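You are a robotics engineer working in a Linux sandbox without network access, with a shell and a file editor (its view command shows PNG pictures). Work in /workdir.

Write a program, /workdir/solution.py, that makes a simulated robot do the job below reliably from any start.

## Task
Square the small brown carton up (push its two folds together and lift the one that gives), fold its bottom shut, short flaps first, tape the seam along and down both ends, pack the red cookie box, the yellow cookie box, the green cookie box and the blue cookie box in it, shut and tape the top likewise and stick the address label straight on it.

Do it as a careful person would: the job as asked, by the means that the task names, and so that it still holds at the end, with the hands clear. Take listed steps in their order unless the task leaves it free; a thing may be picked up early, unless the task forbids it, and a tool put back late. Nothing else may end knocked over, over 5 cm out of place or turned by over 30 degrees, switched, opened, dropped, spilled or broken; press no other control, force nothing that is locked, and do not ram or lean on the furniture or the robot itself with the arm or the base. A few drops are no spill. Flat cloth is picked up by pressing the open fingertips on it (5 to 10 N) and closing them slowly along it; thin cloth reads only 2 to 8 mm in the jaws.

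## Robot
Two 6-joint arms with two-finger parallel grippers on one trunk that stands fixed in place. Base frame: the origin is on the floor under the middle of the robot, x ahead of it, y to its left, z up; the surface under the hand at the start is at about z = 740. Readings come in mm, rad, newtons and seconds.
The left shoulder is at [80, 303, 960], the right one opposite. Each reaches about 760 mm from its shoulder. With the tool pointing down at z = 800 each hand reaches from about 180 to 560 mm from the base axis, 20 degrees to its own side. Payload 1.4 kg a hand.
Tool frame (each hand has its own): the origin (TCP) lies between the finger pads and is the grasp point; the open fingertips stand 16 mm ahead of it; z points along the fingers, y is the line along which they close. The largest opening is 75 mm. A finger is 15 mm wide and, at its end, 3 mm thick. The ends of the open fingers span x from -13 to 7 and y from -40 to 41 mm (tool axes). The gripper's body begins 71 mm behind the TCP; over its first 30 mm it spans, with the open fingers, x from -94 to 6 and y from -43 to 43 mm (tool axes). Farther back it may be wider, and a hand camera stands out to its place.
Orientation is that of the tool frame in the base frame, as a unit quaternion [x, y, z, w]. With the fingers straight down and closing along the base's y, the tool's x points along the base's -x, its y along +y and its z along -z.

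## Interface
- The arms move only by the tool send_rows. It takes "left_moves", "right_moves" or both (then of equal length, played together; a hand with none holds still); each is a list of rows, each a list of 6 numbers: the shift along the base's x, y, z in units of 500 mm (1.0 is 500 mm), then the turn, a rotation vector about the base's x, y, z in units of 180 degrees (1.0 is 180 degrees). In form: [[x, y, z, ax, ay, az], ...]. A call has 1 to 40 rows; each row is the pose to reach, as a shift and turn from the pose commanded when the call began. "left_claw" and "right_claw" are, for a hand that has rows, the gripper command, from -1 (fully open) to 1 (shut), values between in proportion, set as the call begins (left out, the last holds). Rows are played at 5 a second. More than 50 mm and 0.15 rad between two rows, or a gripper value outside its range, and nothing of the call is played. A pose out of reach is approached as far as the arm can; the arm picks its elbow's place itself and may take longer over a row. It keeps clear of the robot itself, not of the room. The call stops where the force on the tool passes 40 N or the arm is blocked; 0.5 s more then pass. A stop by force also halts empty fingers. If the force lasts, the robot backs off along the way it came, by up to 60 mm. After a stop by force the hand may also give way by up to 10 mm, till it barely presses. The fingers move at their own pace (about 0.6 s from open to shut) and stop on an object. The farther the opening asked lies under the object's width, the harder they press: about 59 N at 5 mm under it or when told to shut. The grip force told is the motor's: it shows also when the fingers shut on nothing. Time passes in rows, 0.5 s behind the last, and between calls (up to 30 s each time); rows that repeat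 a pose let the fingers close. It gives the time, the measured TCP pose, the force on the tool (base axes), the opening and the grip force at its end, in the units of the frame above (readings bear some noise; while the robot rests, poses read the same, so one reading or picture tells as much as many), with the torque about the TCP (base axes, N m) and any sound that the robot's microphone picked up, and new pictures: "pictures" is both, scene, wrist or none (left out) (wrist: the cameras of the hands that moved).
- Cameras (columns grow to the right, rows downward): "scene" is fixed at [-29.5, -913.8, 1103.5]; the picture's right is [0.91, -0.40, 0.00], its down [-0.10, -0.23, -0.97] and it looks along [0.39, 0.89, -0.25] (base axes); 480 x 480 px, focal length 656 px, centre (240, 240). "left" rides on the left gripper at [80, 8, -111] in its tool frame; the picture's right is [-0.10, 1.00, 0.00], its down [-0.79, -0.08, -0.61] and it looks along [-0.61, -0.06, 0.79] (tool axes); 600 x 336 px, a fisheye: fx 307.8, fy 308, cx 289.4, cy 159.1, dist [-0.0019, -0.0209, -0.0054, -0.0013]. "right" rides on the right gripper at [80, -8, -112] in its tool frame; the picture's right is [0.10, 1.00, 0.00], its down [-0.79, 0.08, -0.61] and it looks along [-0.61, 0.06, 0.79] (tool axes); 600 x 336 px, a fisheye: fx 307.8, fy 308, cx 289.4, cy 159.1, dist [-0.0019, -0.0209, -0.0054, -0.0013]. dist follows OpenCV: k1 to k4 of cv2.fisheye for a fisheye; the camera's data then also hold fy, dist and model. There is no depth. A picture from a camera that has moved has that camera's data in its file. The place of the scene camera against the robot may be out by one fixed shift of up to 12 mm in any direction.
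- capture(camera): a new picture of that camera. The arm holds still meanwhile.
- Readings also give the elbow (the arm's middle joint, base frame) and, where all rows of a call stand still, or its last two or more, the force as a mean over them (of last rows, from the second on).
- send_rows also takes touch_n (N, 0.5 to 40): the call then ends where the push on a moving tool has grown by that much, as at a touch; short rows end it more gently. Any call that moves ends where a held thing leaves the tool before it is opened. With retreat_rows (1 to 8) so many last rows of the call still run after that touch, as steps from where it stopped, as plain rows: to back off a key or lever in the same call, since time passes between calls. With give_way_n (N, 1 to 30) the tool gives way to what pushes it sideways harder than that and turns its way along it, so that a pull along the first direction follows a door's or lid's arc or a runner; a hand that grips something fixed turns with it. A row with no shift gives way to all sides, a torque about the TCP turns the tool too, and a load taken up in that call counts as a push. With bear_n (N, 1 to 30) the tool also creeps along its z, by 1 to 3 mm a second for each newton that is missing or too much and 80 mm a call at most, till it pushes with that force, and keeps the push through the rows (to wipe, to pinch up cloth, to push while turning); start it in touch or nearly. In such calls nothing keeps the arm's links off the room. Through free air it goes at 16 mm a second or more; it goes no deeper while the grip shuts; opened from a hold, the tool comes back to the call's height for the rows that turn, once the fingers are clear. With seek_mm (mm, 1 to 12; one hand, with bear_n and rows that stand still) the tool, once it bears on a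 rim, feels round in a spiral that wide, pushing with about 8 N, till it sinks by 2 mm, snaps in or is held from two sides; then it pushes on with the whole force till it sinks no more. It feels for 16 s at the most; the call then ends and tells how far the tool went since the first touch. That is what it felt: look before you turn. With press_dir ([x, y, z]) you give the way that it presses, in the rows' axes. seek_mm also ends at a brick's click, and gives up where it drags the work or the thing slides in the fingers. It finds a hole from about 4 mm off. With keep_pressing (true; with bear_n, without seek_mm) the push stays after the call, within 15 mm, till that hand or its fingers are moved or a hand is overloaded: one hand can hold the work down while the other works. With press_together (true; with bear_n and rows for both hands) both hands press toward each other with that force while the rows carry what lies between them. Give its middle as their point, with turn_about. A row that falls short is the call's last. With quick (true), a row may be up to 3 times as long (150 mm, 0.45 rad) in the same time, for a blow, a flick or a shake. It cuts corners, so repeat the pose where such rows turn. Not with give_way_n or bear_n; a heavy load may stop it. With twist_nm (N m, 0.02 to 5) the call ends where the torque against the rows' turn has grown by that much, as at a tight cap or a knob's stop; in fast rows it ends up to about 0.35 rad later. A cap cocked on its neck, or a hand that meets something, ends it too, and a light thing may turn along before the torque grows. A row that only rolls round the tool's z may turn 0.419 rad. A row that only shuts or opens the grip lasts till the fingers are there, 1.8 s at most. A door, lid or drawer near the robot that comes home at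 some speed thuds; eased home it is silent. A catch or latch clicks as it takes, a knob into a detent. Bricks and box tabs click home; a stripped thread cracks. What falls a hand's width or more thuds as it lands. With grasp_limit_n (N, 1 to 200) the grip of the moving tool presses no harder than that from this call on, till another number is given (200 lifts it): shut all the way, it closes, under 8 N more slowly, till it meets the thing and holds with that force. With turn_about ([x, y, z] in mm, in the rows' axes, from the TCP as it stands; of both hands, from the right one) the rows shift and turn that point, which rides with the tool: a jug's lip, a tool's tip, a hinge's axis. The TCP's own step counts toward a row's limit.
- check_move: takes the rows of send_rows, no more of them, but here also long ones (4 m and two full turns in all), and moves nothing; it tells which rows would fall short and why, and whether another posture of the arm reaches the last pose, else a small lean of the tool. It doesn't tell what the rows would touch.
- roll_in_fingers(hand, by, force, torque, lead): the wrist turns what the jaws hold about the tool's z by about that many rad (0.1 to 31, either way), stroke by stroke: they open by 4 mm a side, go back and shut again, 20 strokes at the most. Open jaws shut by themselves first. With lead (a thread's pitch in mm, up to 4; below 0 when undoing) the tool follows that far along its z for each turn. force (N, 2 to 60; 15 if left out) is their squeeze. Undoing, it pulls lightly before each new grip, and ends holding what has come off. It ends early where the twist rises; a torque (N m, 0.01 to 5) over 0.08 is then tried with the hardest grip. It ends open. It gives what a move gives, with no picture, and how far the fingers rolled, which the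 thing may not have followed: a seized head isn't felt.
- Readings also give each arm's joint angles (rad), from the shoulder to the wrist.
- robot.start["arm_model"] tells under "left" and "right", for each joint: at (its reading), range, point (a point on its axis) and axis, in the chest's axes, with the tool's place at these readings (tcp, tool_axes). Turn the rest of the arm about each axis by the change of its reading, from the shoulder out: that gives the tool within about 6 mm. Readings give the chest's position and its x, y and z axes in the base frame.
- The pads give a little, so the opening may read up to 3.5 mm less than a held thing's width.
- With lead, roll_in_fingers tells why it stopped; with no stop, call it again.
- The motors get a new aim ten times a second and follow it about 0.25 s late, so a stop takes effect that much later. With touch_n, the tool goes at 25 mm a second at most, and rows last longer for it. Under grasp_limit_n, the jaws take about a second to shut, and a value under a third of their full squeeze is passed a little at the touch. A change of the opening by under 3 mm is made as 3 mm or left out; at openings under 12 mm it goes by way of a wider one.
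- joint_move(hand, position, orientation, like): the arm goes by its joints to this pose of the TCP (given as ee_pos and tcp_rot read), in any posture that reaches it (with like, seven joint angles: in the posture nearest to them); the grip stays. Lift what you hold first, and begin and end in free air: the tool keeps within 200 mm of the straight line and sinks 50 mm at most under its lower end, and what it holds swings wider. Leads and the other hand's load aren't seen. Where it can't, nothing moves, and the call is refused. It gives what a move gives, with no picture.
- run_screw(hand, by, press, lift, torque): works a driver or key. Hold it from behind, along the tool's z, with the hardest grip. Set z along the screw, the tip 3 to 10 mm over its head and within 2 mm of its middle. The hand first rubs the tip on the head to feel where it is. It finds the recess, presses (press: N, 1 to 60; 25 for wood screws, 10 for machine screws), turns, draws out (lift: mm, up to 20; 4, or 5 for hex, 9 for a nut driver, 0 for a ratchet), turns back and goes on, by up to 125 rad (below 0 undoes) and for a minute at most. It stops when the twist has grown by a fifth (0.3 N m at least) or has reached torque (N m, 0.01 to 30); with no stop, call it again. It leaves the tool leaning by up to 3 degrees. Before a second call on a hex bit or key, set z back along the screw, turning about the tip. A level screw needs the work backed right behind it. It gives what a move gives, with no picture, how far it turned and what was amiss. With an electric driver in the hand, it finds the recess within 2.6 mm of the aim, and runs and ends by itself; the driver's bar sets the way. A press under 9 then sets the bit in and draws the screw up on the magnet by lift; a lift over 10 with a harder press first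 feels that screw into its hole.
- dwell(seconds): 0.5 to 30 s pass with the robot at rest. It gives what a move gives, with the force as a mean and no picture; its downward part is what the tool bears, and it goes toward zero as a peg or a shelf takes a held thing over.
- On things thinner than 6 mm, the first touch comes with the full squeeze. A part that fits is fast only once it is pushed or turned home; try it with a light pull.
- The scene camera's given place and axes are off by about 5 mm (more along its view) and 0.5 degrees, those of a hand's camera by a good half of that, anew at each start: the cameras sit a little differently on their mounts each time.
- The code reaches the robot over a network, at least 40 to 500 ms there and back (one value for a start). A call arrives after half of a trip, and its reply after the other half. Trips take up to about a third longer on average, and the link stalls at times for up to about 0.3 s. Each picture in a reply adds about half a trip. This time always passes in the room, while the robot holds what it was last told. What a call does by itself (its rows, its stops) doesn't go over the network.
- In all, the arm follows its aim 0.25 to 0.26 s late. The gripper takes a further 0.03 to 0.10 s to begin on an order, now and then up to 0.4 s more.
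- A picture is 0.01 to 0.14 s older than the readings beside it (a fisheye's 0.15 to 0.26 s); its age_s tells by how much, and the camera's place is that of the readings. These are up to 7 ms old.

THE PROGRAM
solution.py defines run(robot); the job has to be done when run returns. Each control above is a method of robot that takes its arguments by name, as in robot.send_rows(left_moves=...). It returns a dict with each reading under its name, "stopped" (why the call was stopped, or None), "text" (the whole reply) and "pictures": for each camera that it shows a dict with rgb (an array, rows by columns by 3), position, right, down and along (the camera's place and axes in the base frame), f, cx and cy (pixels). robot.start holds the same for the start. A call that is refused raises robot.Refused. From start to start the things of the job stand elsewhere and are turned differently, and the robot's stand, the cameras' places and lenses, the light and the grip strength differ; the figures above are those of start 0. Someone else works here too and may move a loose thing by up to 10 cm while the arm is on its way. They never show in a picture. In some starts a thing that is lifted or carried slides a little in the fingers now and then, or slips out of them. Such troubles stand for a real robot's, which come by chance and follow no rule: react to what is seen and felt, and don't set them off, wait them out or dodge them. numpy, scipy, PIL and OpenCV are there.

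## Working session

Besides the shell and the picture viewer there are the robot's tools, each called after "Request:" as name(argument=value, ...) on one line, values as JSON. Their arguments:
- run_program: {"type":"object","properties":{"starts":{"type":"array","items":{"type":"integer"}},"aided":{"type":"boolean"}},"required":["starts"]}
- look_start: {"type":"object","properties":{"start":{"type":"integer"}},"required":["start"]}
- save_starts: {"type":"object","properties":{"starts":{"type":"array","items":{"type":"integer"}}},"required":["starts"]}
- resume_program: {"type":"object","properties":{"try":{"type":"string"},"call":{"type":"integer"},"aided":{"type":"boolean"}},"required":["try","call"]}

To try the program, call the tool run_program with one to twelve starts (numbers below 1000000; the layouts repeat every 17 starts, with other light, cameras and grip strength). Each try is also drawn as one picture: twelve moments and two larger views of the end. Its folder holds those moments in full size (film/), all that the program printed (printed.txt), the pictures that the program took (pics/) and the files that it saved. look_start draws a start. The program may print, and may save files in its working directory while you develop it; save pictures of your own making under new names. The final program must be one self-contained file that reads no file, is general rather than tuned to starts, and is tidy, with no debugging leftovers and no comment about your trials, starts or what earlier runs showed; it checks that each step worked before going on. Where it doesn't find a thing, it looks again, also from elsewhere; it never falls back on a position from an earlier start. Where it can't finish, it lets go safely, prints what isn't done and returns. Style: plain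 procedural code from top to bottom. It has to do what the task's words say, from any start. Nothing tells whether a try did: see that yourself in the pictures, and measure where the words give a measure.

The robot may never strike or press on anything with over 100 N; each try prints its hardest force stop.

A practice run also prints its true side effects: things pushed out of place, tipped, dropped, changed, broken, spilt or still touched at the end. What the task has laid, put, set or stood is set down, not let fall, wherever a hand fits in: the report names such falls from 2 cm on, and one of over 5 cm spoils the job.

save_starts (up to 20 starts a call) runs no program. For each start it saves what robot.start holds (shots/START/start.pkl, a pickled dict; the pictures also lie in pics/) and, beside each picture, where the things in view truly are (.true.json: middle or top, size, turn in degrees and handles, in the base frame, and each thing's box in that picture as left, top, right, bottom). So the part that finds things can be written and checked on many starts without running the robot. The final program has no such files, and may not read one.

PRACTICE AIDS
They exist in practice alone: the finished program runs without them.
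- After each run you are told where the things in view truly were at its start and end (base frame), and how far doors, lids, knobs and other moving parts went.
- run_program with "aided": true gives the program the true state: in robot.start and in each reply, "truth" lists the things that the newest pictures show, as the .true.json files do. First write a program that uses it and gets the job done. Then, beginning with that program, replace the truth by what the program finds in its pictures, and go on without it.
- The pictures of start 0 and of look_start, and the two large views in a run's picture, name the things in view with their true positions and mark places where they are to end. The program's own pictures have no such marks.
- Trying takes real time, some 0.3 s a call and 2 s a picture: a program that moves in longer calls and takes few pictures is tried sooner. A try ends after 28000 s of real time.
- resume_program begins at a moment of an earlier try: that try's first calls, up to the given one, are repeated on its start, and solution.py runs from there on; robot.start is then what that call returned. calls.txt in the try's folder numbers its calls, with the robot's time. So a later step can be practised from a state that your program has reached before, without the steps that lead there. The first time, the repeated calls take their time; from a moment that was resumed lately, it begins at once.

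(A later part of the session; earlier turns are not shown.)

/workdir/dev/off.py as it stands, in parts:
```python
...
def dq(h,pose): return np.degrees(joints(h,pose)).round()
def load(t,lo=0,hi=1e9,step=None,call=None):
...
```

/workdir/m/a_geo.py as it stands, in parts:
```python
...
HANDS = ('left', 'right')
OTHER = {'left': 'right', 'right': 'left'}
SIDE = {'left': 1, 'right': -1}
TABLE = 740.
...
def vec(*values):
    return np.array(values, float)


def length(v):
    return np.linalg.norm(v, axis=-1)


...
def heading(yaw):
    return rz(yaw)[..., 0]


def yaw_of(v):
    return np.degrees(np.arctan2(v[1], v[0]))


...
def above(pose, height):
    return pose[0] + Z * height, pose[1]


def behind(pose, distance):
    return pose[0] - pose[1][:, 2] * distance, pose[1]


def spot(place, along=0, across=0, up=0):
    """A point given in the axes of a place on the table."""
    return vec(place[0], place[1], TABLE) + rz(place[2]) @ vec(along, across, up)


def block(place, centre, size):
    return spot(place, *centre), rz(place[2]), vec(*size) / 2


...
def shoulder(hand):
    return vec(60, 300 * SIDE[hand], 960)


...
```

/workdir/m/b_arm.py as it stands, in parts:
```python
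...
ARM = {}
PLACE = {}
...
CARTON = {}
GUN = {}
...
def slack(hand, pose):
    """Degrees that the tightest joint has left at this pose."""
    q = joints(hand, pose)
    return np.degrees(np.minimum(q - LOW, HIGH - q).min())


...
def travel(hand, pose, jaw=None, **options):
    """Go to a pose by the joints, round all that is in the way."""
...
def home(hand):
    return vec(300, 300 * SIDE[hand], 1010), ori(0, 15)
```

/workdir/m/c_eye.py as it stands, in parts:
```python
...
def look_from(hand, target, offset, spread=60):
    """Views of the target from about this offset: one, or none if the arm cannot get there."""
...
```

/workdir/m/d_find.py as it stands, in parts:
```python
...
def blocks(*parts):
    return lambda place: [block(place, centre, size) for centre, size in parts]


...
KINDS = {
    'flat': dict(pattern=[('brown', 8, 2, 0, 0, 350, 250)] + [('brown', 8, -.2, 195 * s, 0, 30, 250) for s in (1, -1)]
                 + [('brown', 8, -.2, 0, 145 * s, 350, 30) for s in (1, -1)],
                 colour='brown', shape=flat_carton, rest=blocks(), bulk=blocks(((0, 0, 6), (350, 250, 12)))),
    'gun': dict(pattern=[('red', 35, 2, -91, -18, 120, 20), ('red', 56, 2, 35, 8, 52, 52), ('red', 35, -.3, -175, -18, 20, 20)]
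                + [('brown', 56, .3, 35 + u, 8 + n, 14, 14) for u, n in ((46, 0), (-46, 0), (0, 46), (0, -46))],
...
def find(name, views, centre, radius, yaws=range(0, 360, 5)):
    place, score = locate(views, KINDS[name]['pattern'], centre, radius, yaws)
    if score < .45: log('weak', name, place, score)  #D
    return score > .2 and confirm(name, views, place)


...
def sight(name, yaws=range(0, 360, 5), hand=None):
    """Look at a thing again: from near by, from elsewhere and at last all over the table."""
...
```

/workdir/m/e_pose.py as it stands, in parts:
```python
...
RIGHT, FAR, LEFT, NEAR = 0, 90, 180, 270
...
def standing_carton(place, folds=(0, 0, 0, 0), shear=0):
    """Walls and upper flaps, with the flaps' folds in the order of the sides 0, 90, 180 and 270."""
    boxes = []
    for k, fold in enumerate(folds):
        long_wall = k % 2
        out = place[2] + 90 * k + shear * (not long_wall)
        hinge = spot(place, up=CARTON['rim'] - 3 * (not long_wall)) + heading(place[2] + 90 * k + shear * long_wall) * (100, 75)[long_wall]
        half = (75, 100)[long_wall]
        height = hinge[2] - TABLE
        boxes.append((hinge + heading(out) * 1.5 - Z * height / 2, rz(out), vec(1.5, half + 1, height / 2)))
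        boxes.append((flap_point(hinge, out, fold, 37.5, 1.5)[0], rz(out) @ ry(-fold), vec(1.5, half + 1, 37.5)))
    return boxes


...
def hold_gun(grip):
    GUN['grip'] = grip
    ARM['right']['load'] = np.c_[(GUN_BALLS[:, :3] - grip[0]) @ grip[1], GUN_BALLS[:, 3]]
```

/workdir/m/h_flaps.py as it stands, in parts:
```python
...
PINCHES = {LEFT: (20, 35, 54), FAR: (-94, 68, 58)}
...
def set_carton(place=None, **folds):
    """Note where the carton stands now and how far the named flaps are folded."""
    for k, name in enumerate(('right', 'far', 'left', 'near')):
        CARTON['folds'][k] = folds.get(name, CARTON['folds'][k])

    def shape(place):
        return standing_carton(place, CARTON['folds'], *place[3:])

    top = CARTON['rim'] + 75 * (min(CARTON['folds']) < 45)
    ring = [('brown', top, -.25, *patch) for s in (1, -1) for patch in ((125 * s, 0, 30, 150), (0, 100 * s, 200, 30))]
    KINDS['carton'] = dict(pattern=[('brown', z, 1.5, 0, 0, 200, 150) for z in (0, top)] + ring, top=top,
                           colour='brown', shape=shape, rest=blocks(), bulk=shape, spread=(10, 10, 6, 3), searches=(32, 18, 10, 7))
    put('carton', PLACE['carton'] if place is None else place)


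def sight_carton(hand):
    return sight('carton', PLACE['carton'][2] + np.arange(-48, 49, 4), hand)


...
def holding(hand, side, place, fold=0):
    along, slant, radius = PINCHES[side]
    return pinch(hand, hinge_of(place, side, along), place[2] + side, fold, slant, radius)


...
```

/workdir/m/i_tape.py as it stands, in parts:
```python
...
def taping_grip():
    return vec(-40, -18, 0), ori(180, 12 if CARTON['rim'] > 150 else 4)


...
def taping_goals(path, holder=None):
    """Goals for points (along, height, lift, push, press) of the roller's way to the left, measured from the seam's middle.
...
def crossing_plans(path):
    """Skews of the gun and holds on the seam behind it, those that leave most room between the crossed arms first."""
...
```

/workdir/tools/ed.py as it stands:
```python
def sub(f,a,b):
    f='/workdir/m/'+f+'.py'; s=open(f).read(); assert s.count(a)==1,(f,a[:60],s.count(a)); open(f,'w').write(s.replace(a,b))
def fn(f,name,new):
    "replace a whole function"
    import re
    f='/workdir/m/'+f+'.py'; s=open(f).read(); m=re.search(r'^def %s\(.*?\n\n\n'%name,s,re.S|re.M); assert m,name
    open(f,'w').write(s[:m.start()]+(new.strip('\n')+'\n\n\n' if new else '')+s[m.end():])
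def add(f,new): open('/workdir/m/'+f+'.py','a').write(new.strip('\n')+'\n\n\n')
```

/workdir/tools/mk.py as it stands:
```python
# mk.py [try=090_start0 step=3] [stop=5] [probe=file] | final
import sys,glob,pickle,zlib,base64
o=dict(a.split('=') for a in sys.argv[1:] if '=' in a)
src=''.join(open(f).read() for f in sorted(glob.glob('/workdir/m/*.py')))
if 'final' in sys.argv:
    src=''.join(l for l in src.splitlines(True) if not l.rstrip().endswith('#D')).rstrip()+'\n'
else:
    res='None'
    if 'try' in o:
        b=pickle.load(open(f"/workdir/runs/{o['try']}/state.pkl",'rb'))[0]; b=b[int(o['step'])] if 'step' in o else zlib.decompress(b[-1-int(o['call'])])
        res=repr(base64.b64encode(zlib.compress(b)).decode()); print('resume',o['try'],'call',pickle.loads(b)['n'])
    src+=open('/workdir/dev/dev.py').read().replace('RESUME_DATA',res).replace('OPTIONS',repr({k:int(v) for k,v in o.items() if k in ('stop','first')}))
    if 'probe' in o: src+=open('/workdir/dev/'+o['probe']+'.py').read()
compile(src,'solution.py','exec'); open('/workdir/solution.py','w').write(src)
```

View /workdir/view/a.png

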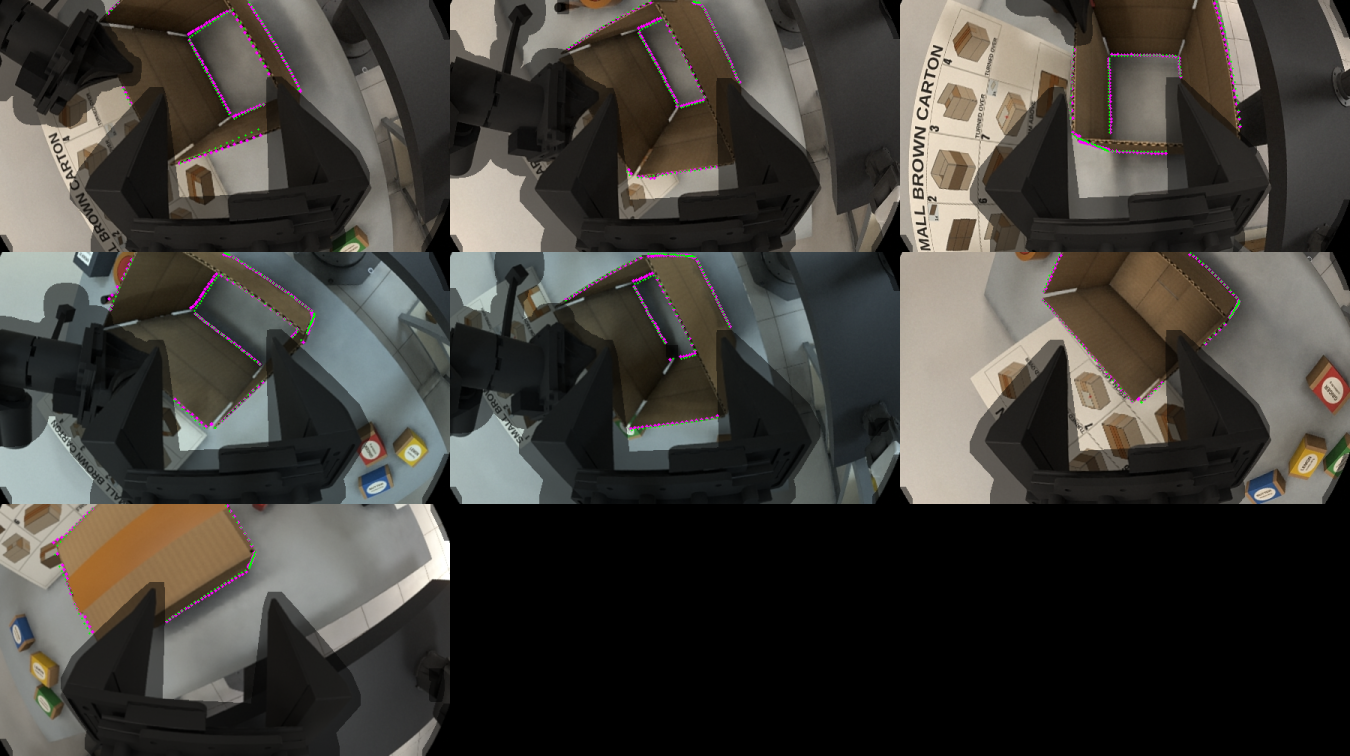

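```bash
cd /workdir && cat > /tmp/e.py <<'E'
exec(open('tools/ed.py').read())
sub('h_flaps',"""    ring = [('brown', top, -.25, *patch) for s in (1, -1) for patch in ((125 * s, 0, 30, 150), (0, 100 * s, 200, 30))]
    KINDS['carton'] = dict(pattern=[('brown', z, 1.5, 0, 0, 200, 150) for z in (0, top)] + ring, top=top,
                           colour='brown', shape=shape, rest=blocks(), bulk=shape, spread=(10, 10, 6, 3), searches=(32, 18, 10, 7))
""","""    pattern = [('brown', z, weight, *patch) for s in (1, -1)
               for z, weight, out, width in ((8, 1, 0, 6), (top / 2, 1, 0, 6), (top - 8, 1, 0, 6), (0, -1, 18, 20), (top, -1, 18, 20))
               for patch in (((100 + out) * s, 0, width, 140), (0, (75 + out) * s, 190, width))]
    KINDS['carton'] = dict(pattern=pattern, top=top, colour='brown', shape=shape, rest=blocks(), bulk=shape,
                           spread=(10, 10, 6, 3), searches=(32, 18, 10, 7), least=.12)
""")
sub('h_flaps',"np.arange(-48, 49, 4), hand)","np.arange(-48, 49, 4), [hand])")
sub('e_pose',"""    boxes = []
    for k, fold in enumerate(folds):""","""    boxes = [block(place, (0, 0, 3), (200, 150, 6))] * (CARTON['rim'] < 150)
    for k, fold in enumerate(folds):""")
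sub('e_pose','"""Walls and upper flaps,','"""Floor, walls and upper flaps,')
sub('d_find',"return score > .2 and confirm","return score > KINDS[name].get('least', .2) and confirm")
fn('d_find','sight','''def sight(name, yaws=range(0, 360, 5), hands=HANDS):
    """Look at a thing again with one of these hands: from near by, from elsewhere and at last all over the table."""
    target = spot(PLACE[name], up=KINDS[name].get('top', 0) * .6)
    hand = min(hands, key=lambda h: length(target - shoulder(h)))
    views = []
    for turn in (0, 60, -60):
        views += look_from(hand, target, heading(yaw_of(shoulder(hand) - target) + turn) * 130 + Z * 300)
        if views and find(name, views, target, 150, yaws):
            return PLACE[name]
    for hand in hands:
        if OTHER[hand] in hands:
            travel(OTHER[hand], home(OTHER[hand]))
        for x, y in ((300, 430), (520, 350), (520, 80), (330, 120)):
            views += look_from(hand, vec(x, y * SIDE[hand], TABLE), vec(-100, 0, 330))
    if find(name, views, (400, 50), 640, yaws):
        return PLACE[name]
    raise RuntimeError(f'the {name} was not found')
''')
E
python3 /tmp/e.py; grep -n "sight(" m/*.py; cat m/f_cookie.py m/i_tape.py
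```

```text
m/d_find.py:121:def sight(name, yaws=range(0, 360, 5), hands=HANDS):
m/d_find.py:170:            sight(name)
m/f_cookie.py:22:        sight(name)
m/f_cookie.py:32:        sight(name)
m/f_cookie.py:93:                sight(name)
m/g_open.py:63:        place = sight('flat', PLACE['flat'][2] + np.arange(-60, 61, 4))
m/h_flaps.py:26:    return sight('carton', PLACE['carton'][2] + np.arange(-48, 49, 4), [hand])
m/i_tape.py:78:        place = sight('gun')
m/i_tape.py:122:        place = sight('gun')
# ---------------------------------------------------------------- moving cookie boxes about

PACK_PITCH = -8


def cookie_pose(place, turn, pitch, roll=0):
    return tip(spot(place, up=22), ori(place[2] + turn, pitch, roll))


def cookie_grips(hand, name, place, pitches=(PACK_PITCH, 5, 18, 30, 40, 50, 60), rolls=(0, 8, -8, 16, -16, 24, -24, 32, -32), spare=4):
    """The (turn, pitch, roll) with which a hand can take a cookie box at this place, plain ones first."""
    for style in [(turn, pitch, roll) for roll in rolls for pitch in pitches for turn in (0, 180)]:
        pose = cookie_pose(place, *style)
        if fits(hand, (pose, above(pose, 45)), 75, (name, 'arm'), spare + 1, spare):
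            yield style


def take_cookie(hand, name, style):
    """Grasp and lift a cookie box; False if it has moved or did not come along."""
    travel(hand, above(cookie_pose(PLACE[name], *style), 45), jaw=75, hold=1)
    if not confirm(name, [look(hand)], PLACE[name]):
        sight(name)
        return False
    pose = cookie_pose(PLACE[name], *style)
    go(hand, above(pose, 30), pose, step=15, hold=1)
    if grip(hand, 0, 15) > 46:
        go(hand, above(cookie_pose(PLACE[name], *style), 50), step=20)
    log('took', name, style, opening(hand), truth(name))  #D
    if not 46 < opening(hand) < 58:
        grip(hand, 75)
        go(hand, above(pose, 45))
        sight(name)
        return False
    R = ori(0, style[1])
    ARM[hand]['load'] = np.array([(*(vec(u, n, -2) @ R + 16 * Z), 22) for u in (-26, 0, 26) for n in (-11, 11)])
    del SOLID[name]
    return True


def drop_load(hand):
    ARM[hand]['load'] = np.zeros((0, 4))


def free_places(name):
    """Places on the table with room for a cookie box, those near the left hand first."""
    places = np.random.default_rng(0).uniform((200, -250, 0), (720, 535, 180), (4000, 3))
    centres = np.c_[places[:, :2], np.full(len(places), TABLE + 10)]
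    places = places[np.min([box_distance(centres, box) for box in around(name)], 0) > 66]
    return sorted((place for place in places if on_table(place) > 20), key=lambda place: length(place[:2] - (410, 430)))


def carry_plans(name, wishes):
    """Ways to carry a cookie box, as (hand, grip, new place, pose there), for each (hand, test of a place) in turn."""
    for hand, wanted in wishes:
        styles = list(cookie_grips(hand, name, PLACE[name]))
        for place in filter(wanted, free_places(name) if styles else []):
            for style in styles[:4]:
                for end in cookie_grips(hand, name, place, style[1:2], (0,), 7):
                    yield hand, style, place, cookie_pose(place, *end)


def packing_grips(name, place, spare):
    return cookie_grips('left', name, place, (PACK_PITCH,), (0, 8, -8), spare)


def packable(name, place, spare):
    return any(packing_grips(name, place, spare))


def rearrange(name, good):
    """Carry a cookie box, if need be from one hand to the other, until good(place, margin) holds."""
    def handy(place):
        return any(cookie_grips('left', name, place, rolls=(0,), spare=8))

    for _ in range(6):
        if good(PLACE[name], 0):
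            return
        wishes = [('left', lambda place: good(place, 12) and packable(name, place, 7)), ('left', lambda place: good(place, 12))]
        plan = next(carry_plans(name, wishes + [(hand, handy) for hand in HANDS if not handy(PLACE[name])]), None)
        if plan is None:
            break
        hand, style, place, pose = plan
        log('carry', name, PLACE[name], hand, style, place)  #D
        travel(OTHER[hand], home(OTHER[hand]))
        if take_cookie(hand, name, style):
            travel(hand, above(pose, 45))
            go(hand, above(pose, 1), step=12, hold=1)
            grip(hand, 75)
            drop_load(hand)
            put(name, place)
            go(hand, above(pose, 45), hold=1)
            if not confirm(name, [look(hand)], place):
                sight(name)
    raise RuntimeError(f'the {name} cookie box could not be moved to a good place')


def make_room(zone):
    """Move the cookie boxes out of these boxes, to where the left hand gets at them."""
    def good(place, margin):
        return (min(box_distance(spot(place, u), box) for box in zone for u in (-18, 18)) > 27 + margin
                and place[1] > 180 + 8 * margin and any(cookie_grips('left', name, place)))

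    for name in sorted(COOKIES, key=lambda name: -PLACE[name][1]):
        rearrange(name, good)


# ---------------------------------------------------------------- taping

def on_gun(place, grip):
    """Pose of the hand that has this grip on the lying gun."""
    return spot(place, *grip[0][:2], 29), rz(place[2]) @ grip[1]


def taping_grip():
    return vec(-40, -18, 0), ori(180, 12 if CARTON['rim'] > 150 else 4)


def grip_fits(place, grip, spare):
    pose = on_gun(place, grip)
    return fits('right', (pose, above(pose, 55)), 60, ('gun',), spare, spare)


def gun_room(place, zone=()):
    """Distance of the lying gun from all other things and from the boxes of a zone."""
    balls = carried((spot(place, up=29), rz(place[2])), GUN_BALLS)
    gaps = [(box_distance(balls[:, :3], box) - balls[:, 3]).min() for box in around('gun') + list(zone)]
    return min(gaps + [on_table(vec(*spot(place, u, n)[:2], 0)) + 20 for u, n in ((0, 0), (120, -40))])


def gun_places(near, zone=()):
    """Free places at which the right hand can grip the gun for taping, those near a place first."""
    places = np.random.default_rng(0).uniform((200, -620, -180), (600, -100, 180), (5000, 3))
    off = np.abs(wrap(places[:, 2] - yaw_of((places[:, :2] - shoulder('right')[:2]).T)))
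    places = places[(off > 60) & (off < 135)]
    for place in places[np.argsort(length(places[:, :2] - near[:2]) + np.abs(wrap(places[:, 2] - near[2])))]:
        if gun_room(place, zone) > 18 and grip_fits(place, taping_grip(), 9):
            yield place


def gun_drag(start, goal):
    """Poses in which the right hand drags the gun by its handle from start to goal; None if it cannot."""
    step = vec(*(goal - start)[:2], wrap(goal[2] - start[2]))
    way = [start + step * s for s in np.linspace(0, 1, 10)]
    if min(gun_room(place) for place in way[1:-1]) > min(12, gun_room(start) - 2, gun_room(goal) - 2):
        for pitch in (10, 0, 20, -10, 30, -20, 40):
            poses = [on_gun(place, (vec(pitch * .8 - 82, -18, 0), ori(0, pitch))) for place in way]
            if fits('right', poses + [above(poses[0], 55), above(poses[-1], 55)], 60, ('gun',), 6):
                return poses
    return None


def grasp_gun(seat):
    """Shut the right hand on the gun's handle; False if the gun has moved or was missed."""
    before = PLACE['gun']
    travel('right', above(on_gun(before, seat), 55), jaw=60, hold=1)
    if not confirm('gun', [look('right')], before) or length((PLACE['gun'] - before)[:2]) > 20:
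        return False
    pose = on_gun(PLACE['gun'], seat)
    go('right', above(pose, 35), pose, step=12, hold=1)
    if 17 < grip('right', 0) < 27:
        return True
    leave_gun()
    return False


def leave_gun():
    grip('right', 60)
    drop_load('right')
    go('right', above(aim('right'), 55))


def drag_gun(poses, goal):
    place = PLACE['gun']
    if grasp_gun(((poses[0][0] - spot(place, up=29)) @ rz(place[2]), rz(-place[2]) @ poses[0][1])):
        go('right', *[pushing('right', above(pose, 2), (pose[0], 2 * Z)) for pose in poses], step=15, turn=5, hold=2)
        put('gun', goal)
        leave_gun()
        log('dragged gun', goal, truth('gun'))  #D


def take_gun():
    """Take the gun up with the taping grip, first turning it on the table so that the wrist can."""
    for _ in range(6):
        place = sight('gun')
        if not grip_fits(place, taping_grip(), 3):
            plan = next(((poses, goal) for goal in gun_places(place) for poses in [gun_drag(place, goal)] if poses), None)
            if plan is None:
                break
            drag_gun(*plan)
        elif grasp_gun(taping_grip()):
            hold_gun(taping_grip())
            GUN['taken'] = PLACE['gun']
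            del SOLID['gun']
            go('right', gun_pose(spot(PLACE['gun'], *ROLLER[:2], 85), rz(PLACE['gun'][2])), step=12, hold=1)
            gunstate('lifted')  #D
            return
    raise RuntimeError('the tape gun could not be taken')


def put_gun_down(place):
    hold_gun(GUN['grip'])
    roller = spot(place, *ROLLER[:2], 29)
    travel('right', gun_pose(roller + 56 * Z, rz(place[2])), hold=1)
    go('right', gun_pose(roller + 4 * Z, rz(place[2])), on_gun(place, GUN['grip']), step=8, hold=2)
    put('gun', place)
    leave_gun()
    log('gun down', place, truth('gun'))  #D


def park_gun():
    """Lay the gun down where it is out of the way and ready to be taken again."""
    drop_load('right')
    zone = [block((410, 0, 0), (0, 0, 0), (230, 270, 200)), block((395, -225, 0), (0, 0, 113), (140, 90, 100))]
    put_gun_down(next((place for count in (2, 1) for place in gun_places(GUN['taken'], zone[:count])), GUN['taken']))


def return_gun():
    """Lay the gun down and drag it back to where it was found."""
    drop_load('right')
    home_place = GUN['home']
    goals = [home_place + (x, 0, yaw) for yaw in (0, -8, 8) for x in (0, 18, -18)]

    def drags(place):
        return ((poses, goal) for goal in goals for poses in [gun_drag(place, goal)] if poses)

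    put_gun_down(next((place for place in gun_places(home_place) if any(drags(place))), GUN['taken']))
    for _ in range(5):
        place = sight('gun')
        if length((place - home_place)[:2]) < 32 and abs(wrap(place[2] - home_place[2])) < 18:
            return
        plan = next(drags(place), None)
        if plan is None:
            break
        drag_gun(*plan)
    raise RuntimeError('the tape gun could not be put back')


def leaning(pose, press, pull=np.zeros(3)):
    """This pose of the left hand with its fingertips pressing down and pulling."""
    return pushing('left', pose, (behind(pose, -16)[0], pull - press * Z))


def taping_goals(path, holder=None):
    """Goals for points (along, height, lift, push, press) of the roller's way to the left, measured from the seam's middle.

    holder is the pose and the force with which the left hand keeps the carton still.
    """
    place = PLACE['carton']
    way = -heading(place[2])
    goals = []
    for along, height, lift, push, press in path:
        roller = spot(place, *vec(-along, 0, CARTON['rim'] + 3 + height) + GUN['lead'])
        goals.append({'right': gun_pose(roller, gun_axes(place[2] + 180 + GUN['skew'], lift), push * way - press * Z)})
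        if holder:
            goals[-1]['left'] = leaning(*holder, -.7 * push * way)
    return goals


def roll(*path, holder=None, step=5, hold=1):
    """Roll along a path and lead the gun by what it lags where it is free; gives how far along and how high it is."""
    move(*taping_goals(path, holder), step=step, hold=hold)
    along, height, _, push, press = path[-1]
    place, (p, R) = PLACE['carton'], where('right')
    felt = (p + R @ ((ROLLER - GUN['grip'][0]) @ GUN['grip'][1]) - spot(place, up=CARTON['rim'] + 3)) @ rz(place[2])
    GUN['lead'] = np.clip(GUN['lead'] + .7 * (vec(-along, 0, height) - felt) * (push == 0, 1, press == 0), -15, 15)
    GUN['sounds'] += NOW['heard']
    gunstate(path[-1])  #D
    return -felt[0], felt[2]


def start_tape(lid):
    """Stick the tape's end to the right end wall and roll up and over the edge."""
    travel('right', taping_goals([(-160, -52, 78, 0, 0)])[0]['right'])
    for along in (-145, -130):
        roll((along, -52, 78, 0, 0))
    for push in (4.5, 5.5, 6.5):
        roll((-125, -52, 78, 0, 0), (-114.5, -52, 78, push, 0), holder=lid, hold=9)
        if 'rip' in GUN['sounds']:
            break
    else:
        raise RuntimeError('the tape did not take')
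    roll((-114.5, -30, 70, push, 0), (-114.5, -12, 63, push, 0), holder=lid)
    for height in (11, 16, 21):
        if roll((-114.5, 0, 60, 1.5, 0), (-111, height, 58, 1, 0), (-90, height, 56, 0, 0), holder=lid)[0] > -101:
            return
    raise RuntimeError('the tape gun did not get over the edge')


def sent_balls(hand, pose):
    """Balls of an arm where the robot's own guard takes it to be at this pose."""
    return np.concatenate(body(hand, joints(hand, pose) + pose[2] - ARM[hand]['offset'])) - np.r_[ARM[hand]['base'], 0]


def crossing_plans(path):
    """Skews of the gun and holds on the seam behind it, those that leave most room between the crossed arms first."""
    holds = np.random.default_rng(0).uniform((10, -45, -25, 20, -15), (70, 10, 5, 38, 0), (200, 5))
    plans = []
    for GUN['skew'] in range(-6, 7, 2):
        poses = [goal['right'] for goal in taping_goals(path)]
        if min(slack('right', (pose[0] + 7 * Y, pose[1])) for pose in poses) < 2:
            continue
        right = np.array([sent_balls('right', pose) for pose in poses])
        right[:, 5:10, 3] += 20
        for along, across, *angles in holds:
            holder = tip(spot(PLACE['carton'], along, across, CARTON['rim'] + 4), ori(*angles)), 9
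            gap = ball_gap(sent_balls('left', leaning(*holder)), right).min()
            plans.append((min(gap, 20 + gap / 5) - 1.5 * abs(GUN['skew']), GUN['skew'], holder))
    GUN['skew'] = 0
    log('plans', [(round(p[0]), p[1]) for p in sorted(plans, key=lambda plan: -plan[0])[:30:6]])  #D
    return [plan[1:] for plan in sorted(plans, key=lambda plan: -plan[0])[:30:3]]


def end_tape():
    """Roll over the left edge and down that wall, with the left hand on the tape behind the gun, and cut."""
    down = [(114.5, -16, 30, -4, 0), (114.5, -35, 29, -4, 0), (114.5, -54, 28, -4, 0)]
    cuts = [(114.5, -54, lift, -4, 0) for lift in (40, 46, 51, 56)]
    away = [(114.5, -54, 46, 0, 0), (130, -54, 42, 0, 0)]
    roll((99, 11.5, 40, 0, 1.5), (110, 8, 40, 0, .5), (118, -3, 39, 0, 0), (118, -16, 37, 0, 0))
    for GUN['skew'], holder in crossing_plans(down + cuts + away):
        roll((118, -16, 30, 0, 0))
        travel('left', above(holder[0], 30), jaw=12)
        if allowed(*taping_goals(down + cuts + away, holder)):
            break
    else:
        raise RuntimeError('the left hand cannot steady the carton behind the gun')
    go('left', leaning(*holder), step=10, hold=1)
    GUN['sounds'] = ''
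    for point in down:
        roll(point, holder=holder, hold=2)
    for point in cuts:
        if 'snap' not in GUN['sounds']:
            roll(point, holder=holder, hold=4)
    roll(*away, holder=holder)
    go('left', holder[0], above(holder[0], 40))
    park_left()
    if 'snap' not in GUN['sounds']:
        raise RuntimeError('the tape was not cut')
    roll((135, 45, 55, 0, 0), (-130, 55, 60, 0, 0), step=25, hold=0)


def park_left():
    travel('left', pose_at('left', np.radians([10, -25, 90, 55, 90, 0])))


def tape_seam():
    """Roll the tape up the right end wall, along the seam and down the left one, and cut it."""
    place, lid = PLACE['carton'], aim('left')
    GUN.update(lead=np.zeros(3), skew=0, sounds='')
    start_tape((lid, 14))
    roll((-88, 11.5, 56, 0, 6), (-55, 11.5, 56, 0, 6))
    go('left', lid, *[(lid[0] - heading(place[2]) * back + Z * up, lid[1]) for back, up in ((20, 30), (180, 60))])
    park_left()
    for along, lift in ((-10, 50), (40, 45), (88, 40)):
        roll((along, 11.5, lift, 0, 6), step=8)
    end_tape()
```

```bash
cd /workdir; ls -d runs/07[23]*; grep -n -A75 "^def lp" runs/073*/solution.py | cut -c1-200 | head -130
```

```text
runs/072_start0
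runs/073_start0
335:def lp(e,a,beta,ob,s=1,d=14):
336-    F=rz(a)@ry(beta); z=F@az(ob); R=axes(z,s*np.cross(F[:,2],z))
337-    return tip(e+F[:,0]*d,R)
338-def ls(tag=''):
339-    t=S['now'].get('address label'); print('#%d'%S['n'],tag,t and {k:v for k,v in t.items() if k not in ('name','box')},force('right'))
340-def lookat(h,c,eye,yaw):
341-    d=unit(c-eye); R=axes(d,-az(yaw)) if abs(d[2])>.95 else axes(d,-Z); R=R@ry(37.6); return eye-R@V(80,0,-112),R
342-def main():
343-    c,a=inside(); a+=180; c[2]=918; l=az(a); n=az(a+90); far=c-33*n+37*l; print('target',far-57*l)
344-    def P(th,b,up=0,back=0): return lp(far-(97*np.cos(rad(th))+back)*l+Z*(97*np.sin(rad(th))+up),a,b,10,d=0)
345-    L=lookat('left',far-50*l,far-20*l+170*n+90*Z,0); print(marg('left',*L))
346-    go(right=up('right',50))
347-    jgo(right=P(51,40,25),hold=1); ls()
348-    if marg('left',*L)>3: jgo(left=L)
349-    for th,b in ((51,40),(40,38),(25,35),(12,32),(4,30)):
350-        go(right=P(th,b),step=8,hold=1,pictures='scene'); ls()
351-    snap('left')
352-    p,R=P(4,30); go(right=(p+R[:,1]*np.sign(R[2,1])*8,R),right_claw=jaw(16),hold=2,pictures='both'); ls()
353-    p,R=S['aim']['right'][:2]
354-    for d in (10,20,40):
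355-        go(right=(p-d*l,R),step=4,hold=1,pictures='scene'); ls()
356-    snap('left','right')
```

```bash
cd /workdir && python3 tools/mk.py try=108_start0 step=4
```

```text
resume 108_start0 call 113
```

Request:
resume_program(try="108_start0", call=113, aided=true)

```text
start 0: the program ran to its end; ended at 272 s after 24 calls; force stops 0; side effects: post carton left bottom is still touched; picture: runs/109_start0/film.png
truly, at the start (base frame, mm): small brown carton middle [350.0, 84.0, 741.0], turned -99.0 degrees; red cookie box middle [305.0, 311.0, 759.0], turned -77.0 degrees; small brown carton inside top [306.0, 91.0, 818.0], turned -99.0 degrees; yellow cookie box middle [413.0, 425.0, 759.0], turned -144.0 degrees; green cookie box middle [437.0, 292.0, 759.0], turned -54.0 degrees; blue cookie box middle [534.0, 454.0, 759.0], turned 179.0 degrees; address label middle [371.0, -434.0, 815.0], turned -90.0 degrees; small brown carton back bottom flap middle [239.0, -50.0, 750.0], turned to 0.0 degrees (shut 90.0, open 0.0); small brown carton back wall middle [326.0, -64.0, 750.0], turned to 178.0 degrees (shut 90.0, open 0.0); small brown carton right wall middle [322.0, -89.0, 744.0], turned to 2.0 degrees (shut 90.0, open 0.0); small brown carton front bottom flap middle [263.0, 98.0, 741.0], turned to 0.0 degrees (shut 90.0, open 0.0); small brown carton left bottom flap middle [271.0, 122.0, 748.0], turned to 0.0 degrees (shut 90.0, open 0.0); small brown carton left wall middle [354.0, 108.0, 748.0], turned to 2.0 degrees (shut 90.0, open 0.0); small brown carton back top flap middle [413.0, -78.0, 750.0], turned to 0.0 degrees (shut 90.0, open 0.0); small brown carton right top flap middle [405.0, -103.0, 744.0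], turned to -0.0 degrees (shut 90.0, open 0.0); small brown carton front top flap middle [437.0, 70.0, 741.0], turned to 0.0 degrees (shut 90.0, open 0.0)
truly, at the end (base frame, mm): small brown carton middle [344.0, -18.0, 865.0], turned -83.0 degrees; red cookie box middle [305.0, 311.0, 759.0], turned -77.0 degrees; small brown carton inside top [420.0, -8.0, 910.0], turned -83.0 degrees; yellow cookie box middle [413.0, 425.0, 759.0], turned -144.0 degrees; green cookie box middle [339.0, 487.0, 759.0], turned 20.0 degrees; address label middle [371.0, -434.0, 815.0], turned -90.0 degrees; small brown carton left bottom flap middle [408.0, 90.0, 950.0], turned to -0.9 degrees (shut 90.0, open 0.0); small brown carton left wall middle [408.0, 90.0, 865.0], turned to 87.8 degrees (shut 90.0, open 0.0); small brown carton front bottom flap middle [344.0, -18.0, 953.0], turned to 1.0 degrees (shut 90.0, open 0.0); small brown carton right bottom flap middle [429.0, -74.0, 915.0], turned to 85.5 degrees (shut 90.0, open 0.0); small brown carton back bottom flap middle [496.0, -5.0, 953.0], turned to 1.0 degrees (shut 90.0, open 0.0); small brown carton right wall middle [432.0, -112.0, 865.0], turned to 87.8 degrees (shut 90.0, open 0.0); small brown carton back wall middle [496.0, -5.0, 865.0], turned to 92.2 degrees (shut 90.0, open 0.0); small brown carton left top flap middle [408.0, 90.0, 781.0], turned to 0.0 degrees (shut 90.0, open 0.0); small brown carton front top flap middle [344.0, -18.0, 778.0], turned to 0.5 degrees (shut 90.0, open 0.0); small brown carton back top flap middle [496.0, -5.0, 778.0], turned to 1.2 degrees (shut 90.0, open 0.0)
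truly, parts that move: small brown carton back bottom flap turns from 90 (shut) to 0 (open) degrees: 0 at the start, -8.6 to 2.2 on the way, 1 at the end; small brown carton back wall turns from 90 (shut) to 0 (open) degrees: 178 at the start, 45 to 178 on the way, 92.2 at the end; small brown carton right wall turns from 90 (shut) to 0 (open) degrees: 2 at the start, 2 to 135 on the way, 87.8 at the end; small brown carton front bottom flap turns from 90 (shut) to 0 (open) degrees: 0 at the start, 0 to 1.7 on the way, 1 at the end; small brown carton left bottom flap turns from 90 (shut) to 0 (open) degrees: 0 at the start, -0.9 to 1.5 on the way, -0.9 at the end; small brown carton left wall turns from 90 (shut) to 0 (open) degrees: 2 at the start, 2 to 135 on the way, 87.8 at the end; small brown carton back top flap turns from 90 (shut) to 0 (open) degrees: 0 at the start, 0 to 1.2 on the way, 1.2 at the end; small brown carton right top flap turns from 90 (shut) to 0 (open) degrees: -0 at the start, -0 to -0 on the way, -0 at the end
FAIL 4 # 137 a pose lies out of the right arm's reach
```

```bash
cd /workdir && W=200 tools/l 109_start0 113 140; grep -n -A45 "^def lp" runs/072*/solution.py | cut -c1-220 | sed -n 8,45p
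```

```text
#113 == 4 folding its bottom shut t 222 cpu 0
#115 weak carton [392. -7. -86.] 0.30
#115 carton [389.5 -5.1 -90.2 -2.1] 0.86 miss [-0. -1.6 -0.5]
#118 holds l d[0 -1 -2] F[0 -1 1] w2 r d[1 3 9] F[-2 0 0] w2 mid [390 -8 866] y-90 t90 th89
#120 low slack right 0.78 [20. 42. 41. 87. 54. -65.]
#121 low slack right 1.69 [19. 37. 44. 86. 55. -69.]
#122 weak carton [393.5 -41.1 -90.2] 0.27
#122 carton [392.2 -7.6 -89.6 -2.5] 0.96 miss [2.2 -0.1 -0.2]
#123 [2.8 -0.7 0.2] l d[-3 1 -3] F[-2 1 -2] w2 r d[1 1 0] F[1 1 2] w75 mid [417 -8 866] y-84 t90 th89
#124 dragged l d[1 0 0] F[1 -1 1] w2 r d[1 1 0] F[1 1 1] w75 mid [418 -9 866] y-84 t90 th89
#127 r 53.5 [414.6 -14.6 -85.9]
#127 (0, 16, 190) l d[-2 -5 -1] F[-1 4 1] w2 r d[-1 10 6] F[0 -3 -1] w75 mid [419 -12 868] y-83 t90 th88 Rb9
#128 r 52.4 [415.8 -12. -85.8]
#128 (36, 22, 125) l d[-1 -3 0] F[-1 1 4] w2 r d[6 -8 4] F[0 -5 3] w75 mid [420 -11 868] y-83 t90 th87 Rb19
#129 r 51.9 [415.2 -12.7 -85.9]
#129 (42, 36, 179) l d[-2 -3 -1] F[-2 2 4] w2 r d[4 -7 1] F[-1 -4 2] w75 mid [419 -11 868] y-83 t90 th87 Rb33
#130 r 48.5 [415.8 -14. -86. ]
#130 (56, 54, 205) l d[-1 -5 0] F[0 2 3] w2 r d[2 -7 -4] F[0 -4 3] w75 mid [418 -12 866] y-84 t90 th88 Rb53
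#131 r 46.0 [416.9 -12.9 -85.8]
#131 (74, 74, 212) l d[0 -3 -1] F[0 0 4] w2 r d[1 -3 -3] F[1 -2 4] w75 mid [419 -12 865] y-84 t90 th88 Rb74
#132 r 44.3 [417.2 -12.5 -85.7]
#132 (90, 97, 211) l d[0 -3 -1] F[0 0 4] w2 r d[1 -3 -7] F[-1 0 3] w75 mid [419 -12 865] y-84 t90 th88 Rb98
#135 over l d[-1 1 -1] F[1 -6 4] w2 r d[-1 -2 -2] F[-3 4 2] w14 mid [420 -11 866] y-84 t90 th88 Rb150
#137 left it l d[-1 -3 0] F[-2 1 1] w2 r d[-1 0 -1] F[-3 -1 -2] w15 mid [420 -11 865] y-83 t90 th88 Rb86
#137 REACH right [506.8 -112.3 1024.8] [6.7 54.5 27.6 96.1 25.1 -82.8]
#137 FAIL a pose lies out of the right arm's reach ['fold_shut', 'hold_flap', 'travel', 'go', 'move', 'make_rows']
342-def main():
343-    t=S['T']['address label']; a=t['yaw']+90; e=V(*t['centre'])-(57-15)*az(a)
344-    P=lp(e,a,40,10,d=0)
345-    jgo(right=(P[0]-50*P[1][:,2]+30*Z,P[1]),right_claw=jaw(44))
346-    path(right=[(P[0]-30*P[1][:,2],P[1]),P],step=15,hold=2,pictures='both'); ls()
347-    claw('right',1,2,pictures='both'); ls()
348-    go(right=up('right',25),step=6,hold=1,pictures='both'); ls()
349-    go(right=up('right',50),step=10,hold=1,pictures='both'); ls()
350-    go(right=up('right',90),step=15,hold=1,pictures='both'); ls()
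```

```bash
cd /workdir && grep -n "^LOW\|^HIGH\|^STIFF\|^FRICT" m/a_geo.py; cat > /tmp/a.py <<'E'
exec(open('/workdir/dev/off.py').read())
load('109_start0',step=4)
for rim in (175,103):
  CARTON['rim']=rim
  for pl in ((421,-10,-85),(419,-18,-90),(410,-15,-88),(400,-15,-88)):
    pl=vec(*pl)
    for al,sl in ((-94,68),(-94,60),(-94,75),(-80,55),(-94,82)):
        PINCHES[FAR]=(al,sl,58)
        P=holding('right',FAR,pl); P58=holding('right',FAR,pl,58)
        L=[above(behind(P,25),35),behind(P,40),P,holding('right',FAR,pl,25),P58,above(behind(P58,55),5)]
        print(rim,pl,al,sl,[round(slack('right',p)) for p in L],dq('right',P))
print(np.degrees(ARM['right']['offset']))
E
tools/o
```

```text
124:LOW = np.radians([-148, -42, 28, -88, 2, -118])
125:HIGH = np.radians([173, 118, 175, 88, 178, 118])
129:STIFFNESS = vec(80, 80, 80, 10, 10, 10) * 1000
130:FRICTION = np.radians([.25, .6, .55, .4, .45, .35])
175 [421. -10. -85.] -94 68 [-20, -12, 9, 21, 23, 15] [  8.  50.  49.  79.  22. -82.]
175 [421. -10. -85.] -94 60 [-19, -13, 6, 30, 33, 26] [ 10.  51.  44.  82.  30. -81.]
175 [421. -10. -85.] -94 75 [-21, -18, 11, 13, 14, 6] [  6.  51.  52.  77.  14. -85.]
175 [421. -10. -85.] -80 55 [-16, -13, 6, 37, 37, 32] [ 12.  51.  41.  82.  35. -77.]
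175 [421. -10. -85.] -94 82 [-33, -39, 5, 5, 5, -48] [  5.  53.  53.  78.   7. -88.]
175 [419. -18. -90.] -94 68 [6, 8, 20, 23, 27, 19] [  6.  40.  68.  63.  22. -74.]
175 [419. -18. -90.] -94 60 [2, 6, 20, 32, 36, 30] [  8.  41.  62.  68.  30. -74.]
175 [419. -18. -90.] -94 75 [9, 8, 13, 15, 18, 10] [  5.  39.  73.  56.  15. -72.]
175 [419. -18. -90.] -80 55 [1, 7, 19, 40, 36, 30] [ 11.  41.  59.  69.  36. -71.]
175 [419. -18. -90.] -94 82 [5, 0, 6, 8, 9, -1] [  4.  38.  80.  44.   8. -66.]
175 [410. -15. -88.] -94 68 [2, 4, 20, 22, 25, 17] [  7.  41.  66.  66.  22. -77.]
175 [410. -15. -88.] -94 60 [-1, 3, 17, 31, 36, 28] [  9.  41.  61.  71.  30. -76.]
175 [410. -15. -88.] -94 75 [3, 1, 13, 14, 16, 9] [  5.  41.  70.  62.  15. -77.]
175 [410. -15. -88.] -80 55 [-1, 4, 17, 39, 35, 31] [ 12.  42.  59.  71.  36. -73.]
175 [410. -15. -88.] -94 82 [-2, -11, 6, 7, 8, -21] [  4.  41.  75.  54.   8. -74.]
175 [400. -15. -88.] -94 68 [5, 6, 20, 22, 26, 17] [  7.  38.  71.  64.  22. -76.]
175 [400. -15. -88.] -94 60 [2, 5, 19, 32, 33, 29] [  9.  38.  66.  69.  30. -76.]
175 [400. -15. -88.] -94 75 [5, 4, 13, 14, 17, 9] [  6.  38.  75.  60.  15. -76.]
175 [400. -15. -88.] -80 55 [2, 7, 19, 39, 33, 28] [ 12.  39.  64.  69.  36. -72.]
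175 [400. -15. -88.] -94 82 [1, -8, 6, 7, 8, -22] [  4.  38.  79.  52.   8. -73.]
103 [421. -10. -85.] -94 68 [6, 7, 20, 21, 23, 15] [  8.  52.  63.  64.  22. -82.]
103 [421. -10. -85.] -94 60 [6, 9, 22, 30, 33, 26] [ 10.  51.  61.  66.  30. -81.]
103 [421. -10. -85.] -94 75 [3, 0, 12, 13, 14, 6] [  6.  53.  64.  63.  14. -85.]
103 [421. -10. -85.] -80 55 [8, 12, 23, 37, 37, 30] [ 12.  50.  60.  65.  35. -77.]
103 [421. -10. -85.] -94 82 [-11, -20, 5, 5, 5, -48] [  5.  56.  64.  65.   7. -88.]
103 [419. -18. -90.] -94 68 [20, 19, 20, 23, 27, 19] [  6.  43.  79.  48.  22. -74.]
103 [419. -18. -90.] -94 60 [20, 22, 28, 32, 32, 27] [  8.  43.  75.  54.  30. -74.]
103 [419. -18. -90.] -94 75 [12, 12, 13, 15, 18, 10] [  5.  44.  82.  42.  15. -72.]
103 [419. -18. -90.] -80 55 [20, 23, 34, 40, 32, 24] [ 11.  43.  73.  54.  36. -71.]
103 [419. -18. -90.] -94 82 [5, 5, 6, 8, 9, -1] [  4.  44.  87.  31.   8. -66.]
103 [410. -15. -88.] -94 68 [19, 19, 20, 22, 25, 17] [  7.  44.  77.  52.  22. -77.]
103 [410. -15. -88.] -94 60 [17, 19, 28, 31, 32, 27] [  9.  43.  74.  56.  30. -76.]
103 [410. -15. -88.] -94 75 [12, 12, 13, 14, 16, 9] [  5.  45.  80.  48.  15. -77.]
103 [410. -15. -88.] -80 55 [18, 21, 32, 39, 31, 24] [ 12.  43.  73.  56.  36. -73.]
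103 [410. -15. -88.] -94 82 [5, 3, 6, 7, 8, -21] [  4.  46.  83.  41.   8. -74.]
103 [400. -15. -88.] -94 68 [19, 19, 20, 22, 26, 17] [  7.  42.  81.  50.  22. -76.]
103 [400. -15. -88.] -94 60 [19, 21, 28, 32, 30, 25] [  9.  41.  78.  54.  30. -76.]
103 [400. -15. -88.] -94 75 [12, 12, 13, 14, 17, 9] [  6.  43.  84.  46.  15. -76.]
103 [400. -15. -88.] -80 55 [20, 23, 34, 39, 29, 22] [ 12.  41.  77.  54.  36. -72.]
103 [400. -15. -88.] -94 82 [5, 5, 6, 7, 8, -22] [  4.  44.  87.  39.   8. -73.]
[-0.1  0.1 -0.1 -5.1  0.6 -0.6]
```

```bash
cd /workdir; cat > /tmp/a.py <<'E'
exec(open('/workdir/dev/off.py').read())
load('109_start0',step=4)
log=lambda *a: print('     ',*a[1:])
for rim in (175,103):
  CARTON['rim']=rim; hold_gun(taping_grip()); GUN.update(lead=np.zeros(3),skew=0)
  for pl in ((421,-10,-85),(419,-18,-90),(410,-15,-88),(400,-15,-88),(420,-25,-87),(410,-25,-85)):
    PLACE['carton']=vec(*pl); GUN['skew']=0
    path=[(-160,-52,78,0,0),(-114.5,-52,78,5,0),(-114.5,-12,63,5,0),(-111,16,58,1,0),(-55,11.5,56,0,6),(40,11.5,45,0,6),(99,11.5,40,0,1),(118,-16,37,0,0),(114.5,-16,30,-4,0),(114.5,-54,28,-4,0),(114.5,-54,56,-4,0),(130,-54,42,0,0),(135,45,55,0,0)]
    print(rim,pl,[round(slack('right',g['right'])) for g in taping_goals(path)],end='')
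    crossing_plans([(114.5, -16, 30, -4, 0), (114.5, -35, 29, -4, 0), (114.5, -54, 28, -4, 0)]+[(114.5, -54, lift, -4, 0) for lift in (40, 46, 51, 56)]+[(114.5, -54, 46, 0, 0), (130, -54, 42, 0, 0)])
E
tools/o
```

```text
175 (421, -10, -85) [20, 19, 29, 36, 34, 38, 35, 34, 31, 30, 33, 33, 33]      [(18, 0), (14, 0), (13, 0), (12, 2), (12, 0)]
175 (419, -18, -90) [19, 17, 28, 34, 33, 34, 31, 28, 22, 21, 31, 30, 30]      [(17, 0), (14, 0), (13, 2), (12, -2), (12, 0)]
175 (410, -15, -88) [19, 18, 28, 35, 33, 35, 32, 31, 28, 27, 31, 31, 30]      [(15, 0), (14, 0), (13, -4), (12, 0), (12, 0)]
175 (400, -15, -88) [17, 17, 28, 34, 32, 33, 31, 30, 30, 29, 30, 30, 29]      [(15, 0), (13, 0), (12, 0), (11, -2), (11, 2)]
175 (420, -25, -87) [20, 19, 29, 36, 34, 37, 34, 33, 33, 33, 31, 33, 32]      [(14, 0), (13, 0), (11, 2), (10, 0), (10, -4)]
175 (410, -25, -85) [19, 19, 29, 36, 34, 38, 34, 33, 33, 33, 30, 33, 33]      [(16, 0), (12, 0), (11, 0), (10, 2), (9, 2)]
103 (421, -10, -85) [15, 16, 27, 33, 34, 31, 27, 26, 20, 15, 28, 26, 27]      [(20, 0), (16, 0), (14, 2), (12, 0), (11, 0)]
103 (419, -18, -90) [14, 15, 26, 33, 34, 27, 24, 19, 6, -5, 25, 21, 24]      [(12, 4), (7, 4), (5, 6), (4, 4), (2, 4)]
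103 (410, -15, -88) [14, 15, 26, 32, 33, 28, 24, 23, 16, 10, 25, 23, 24]      [(15, 2), (11, 4), (10, 4), (9, 2), (8, 4)]
103 (400, -15, -88) [13, 14, 25, 32, 32, 26, 23, 23, 18, 13, 24, 22, 23]      [(18, 0), (14, 0), (12, 0), (11, 0), (10, 0)]
103 (420, -25, -87) [14, 15, 26, 33, 33, 30, 26, 25, 24, 19, 27, 25, 26]      [(15, 0), (13, 2), (11, 0), (10, 4), (9, 4)]
103 (410, -25, -85) [14, 15, 26, 33, 32, 31, 27, 26, 25, 25, 28, 26, 27]      [(16, 0), (11, 2), (11, -2), (10, 0), (9, -2)]
```

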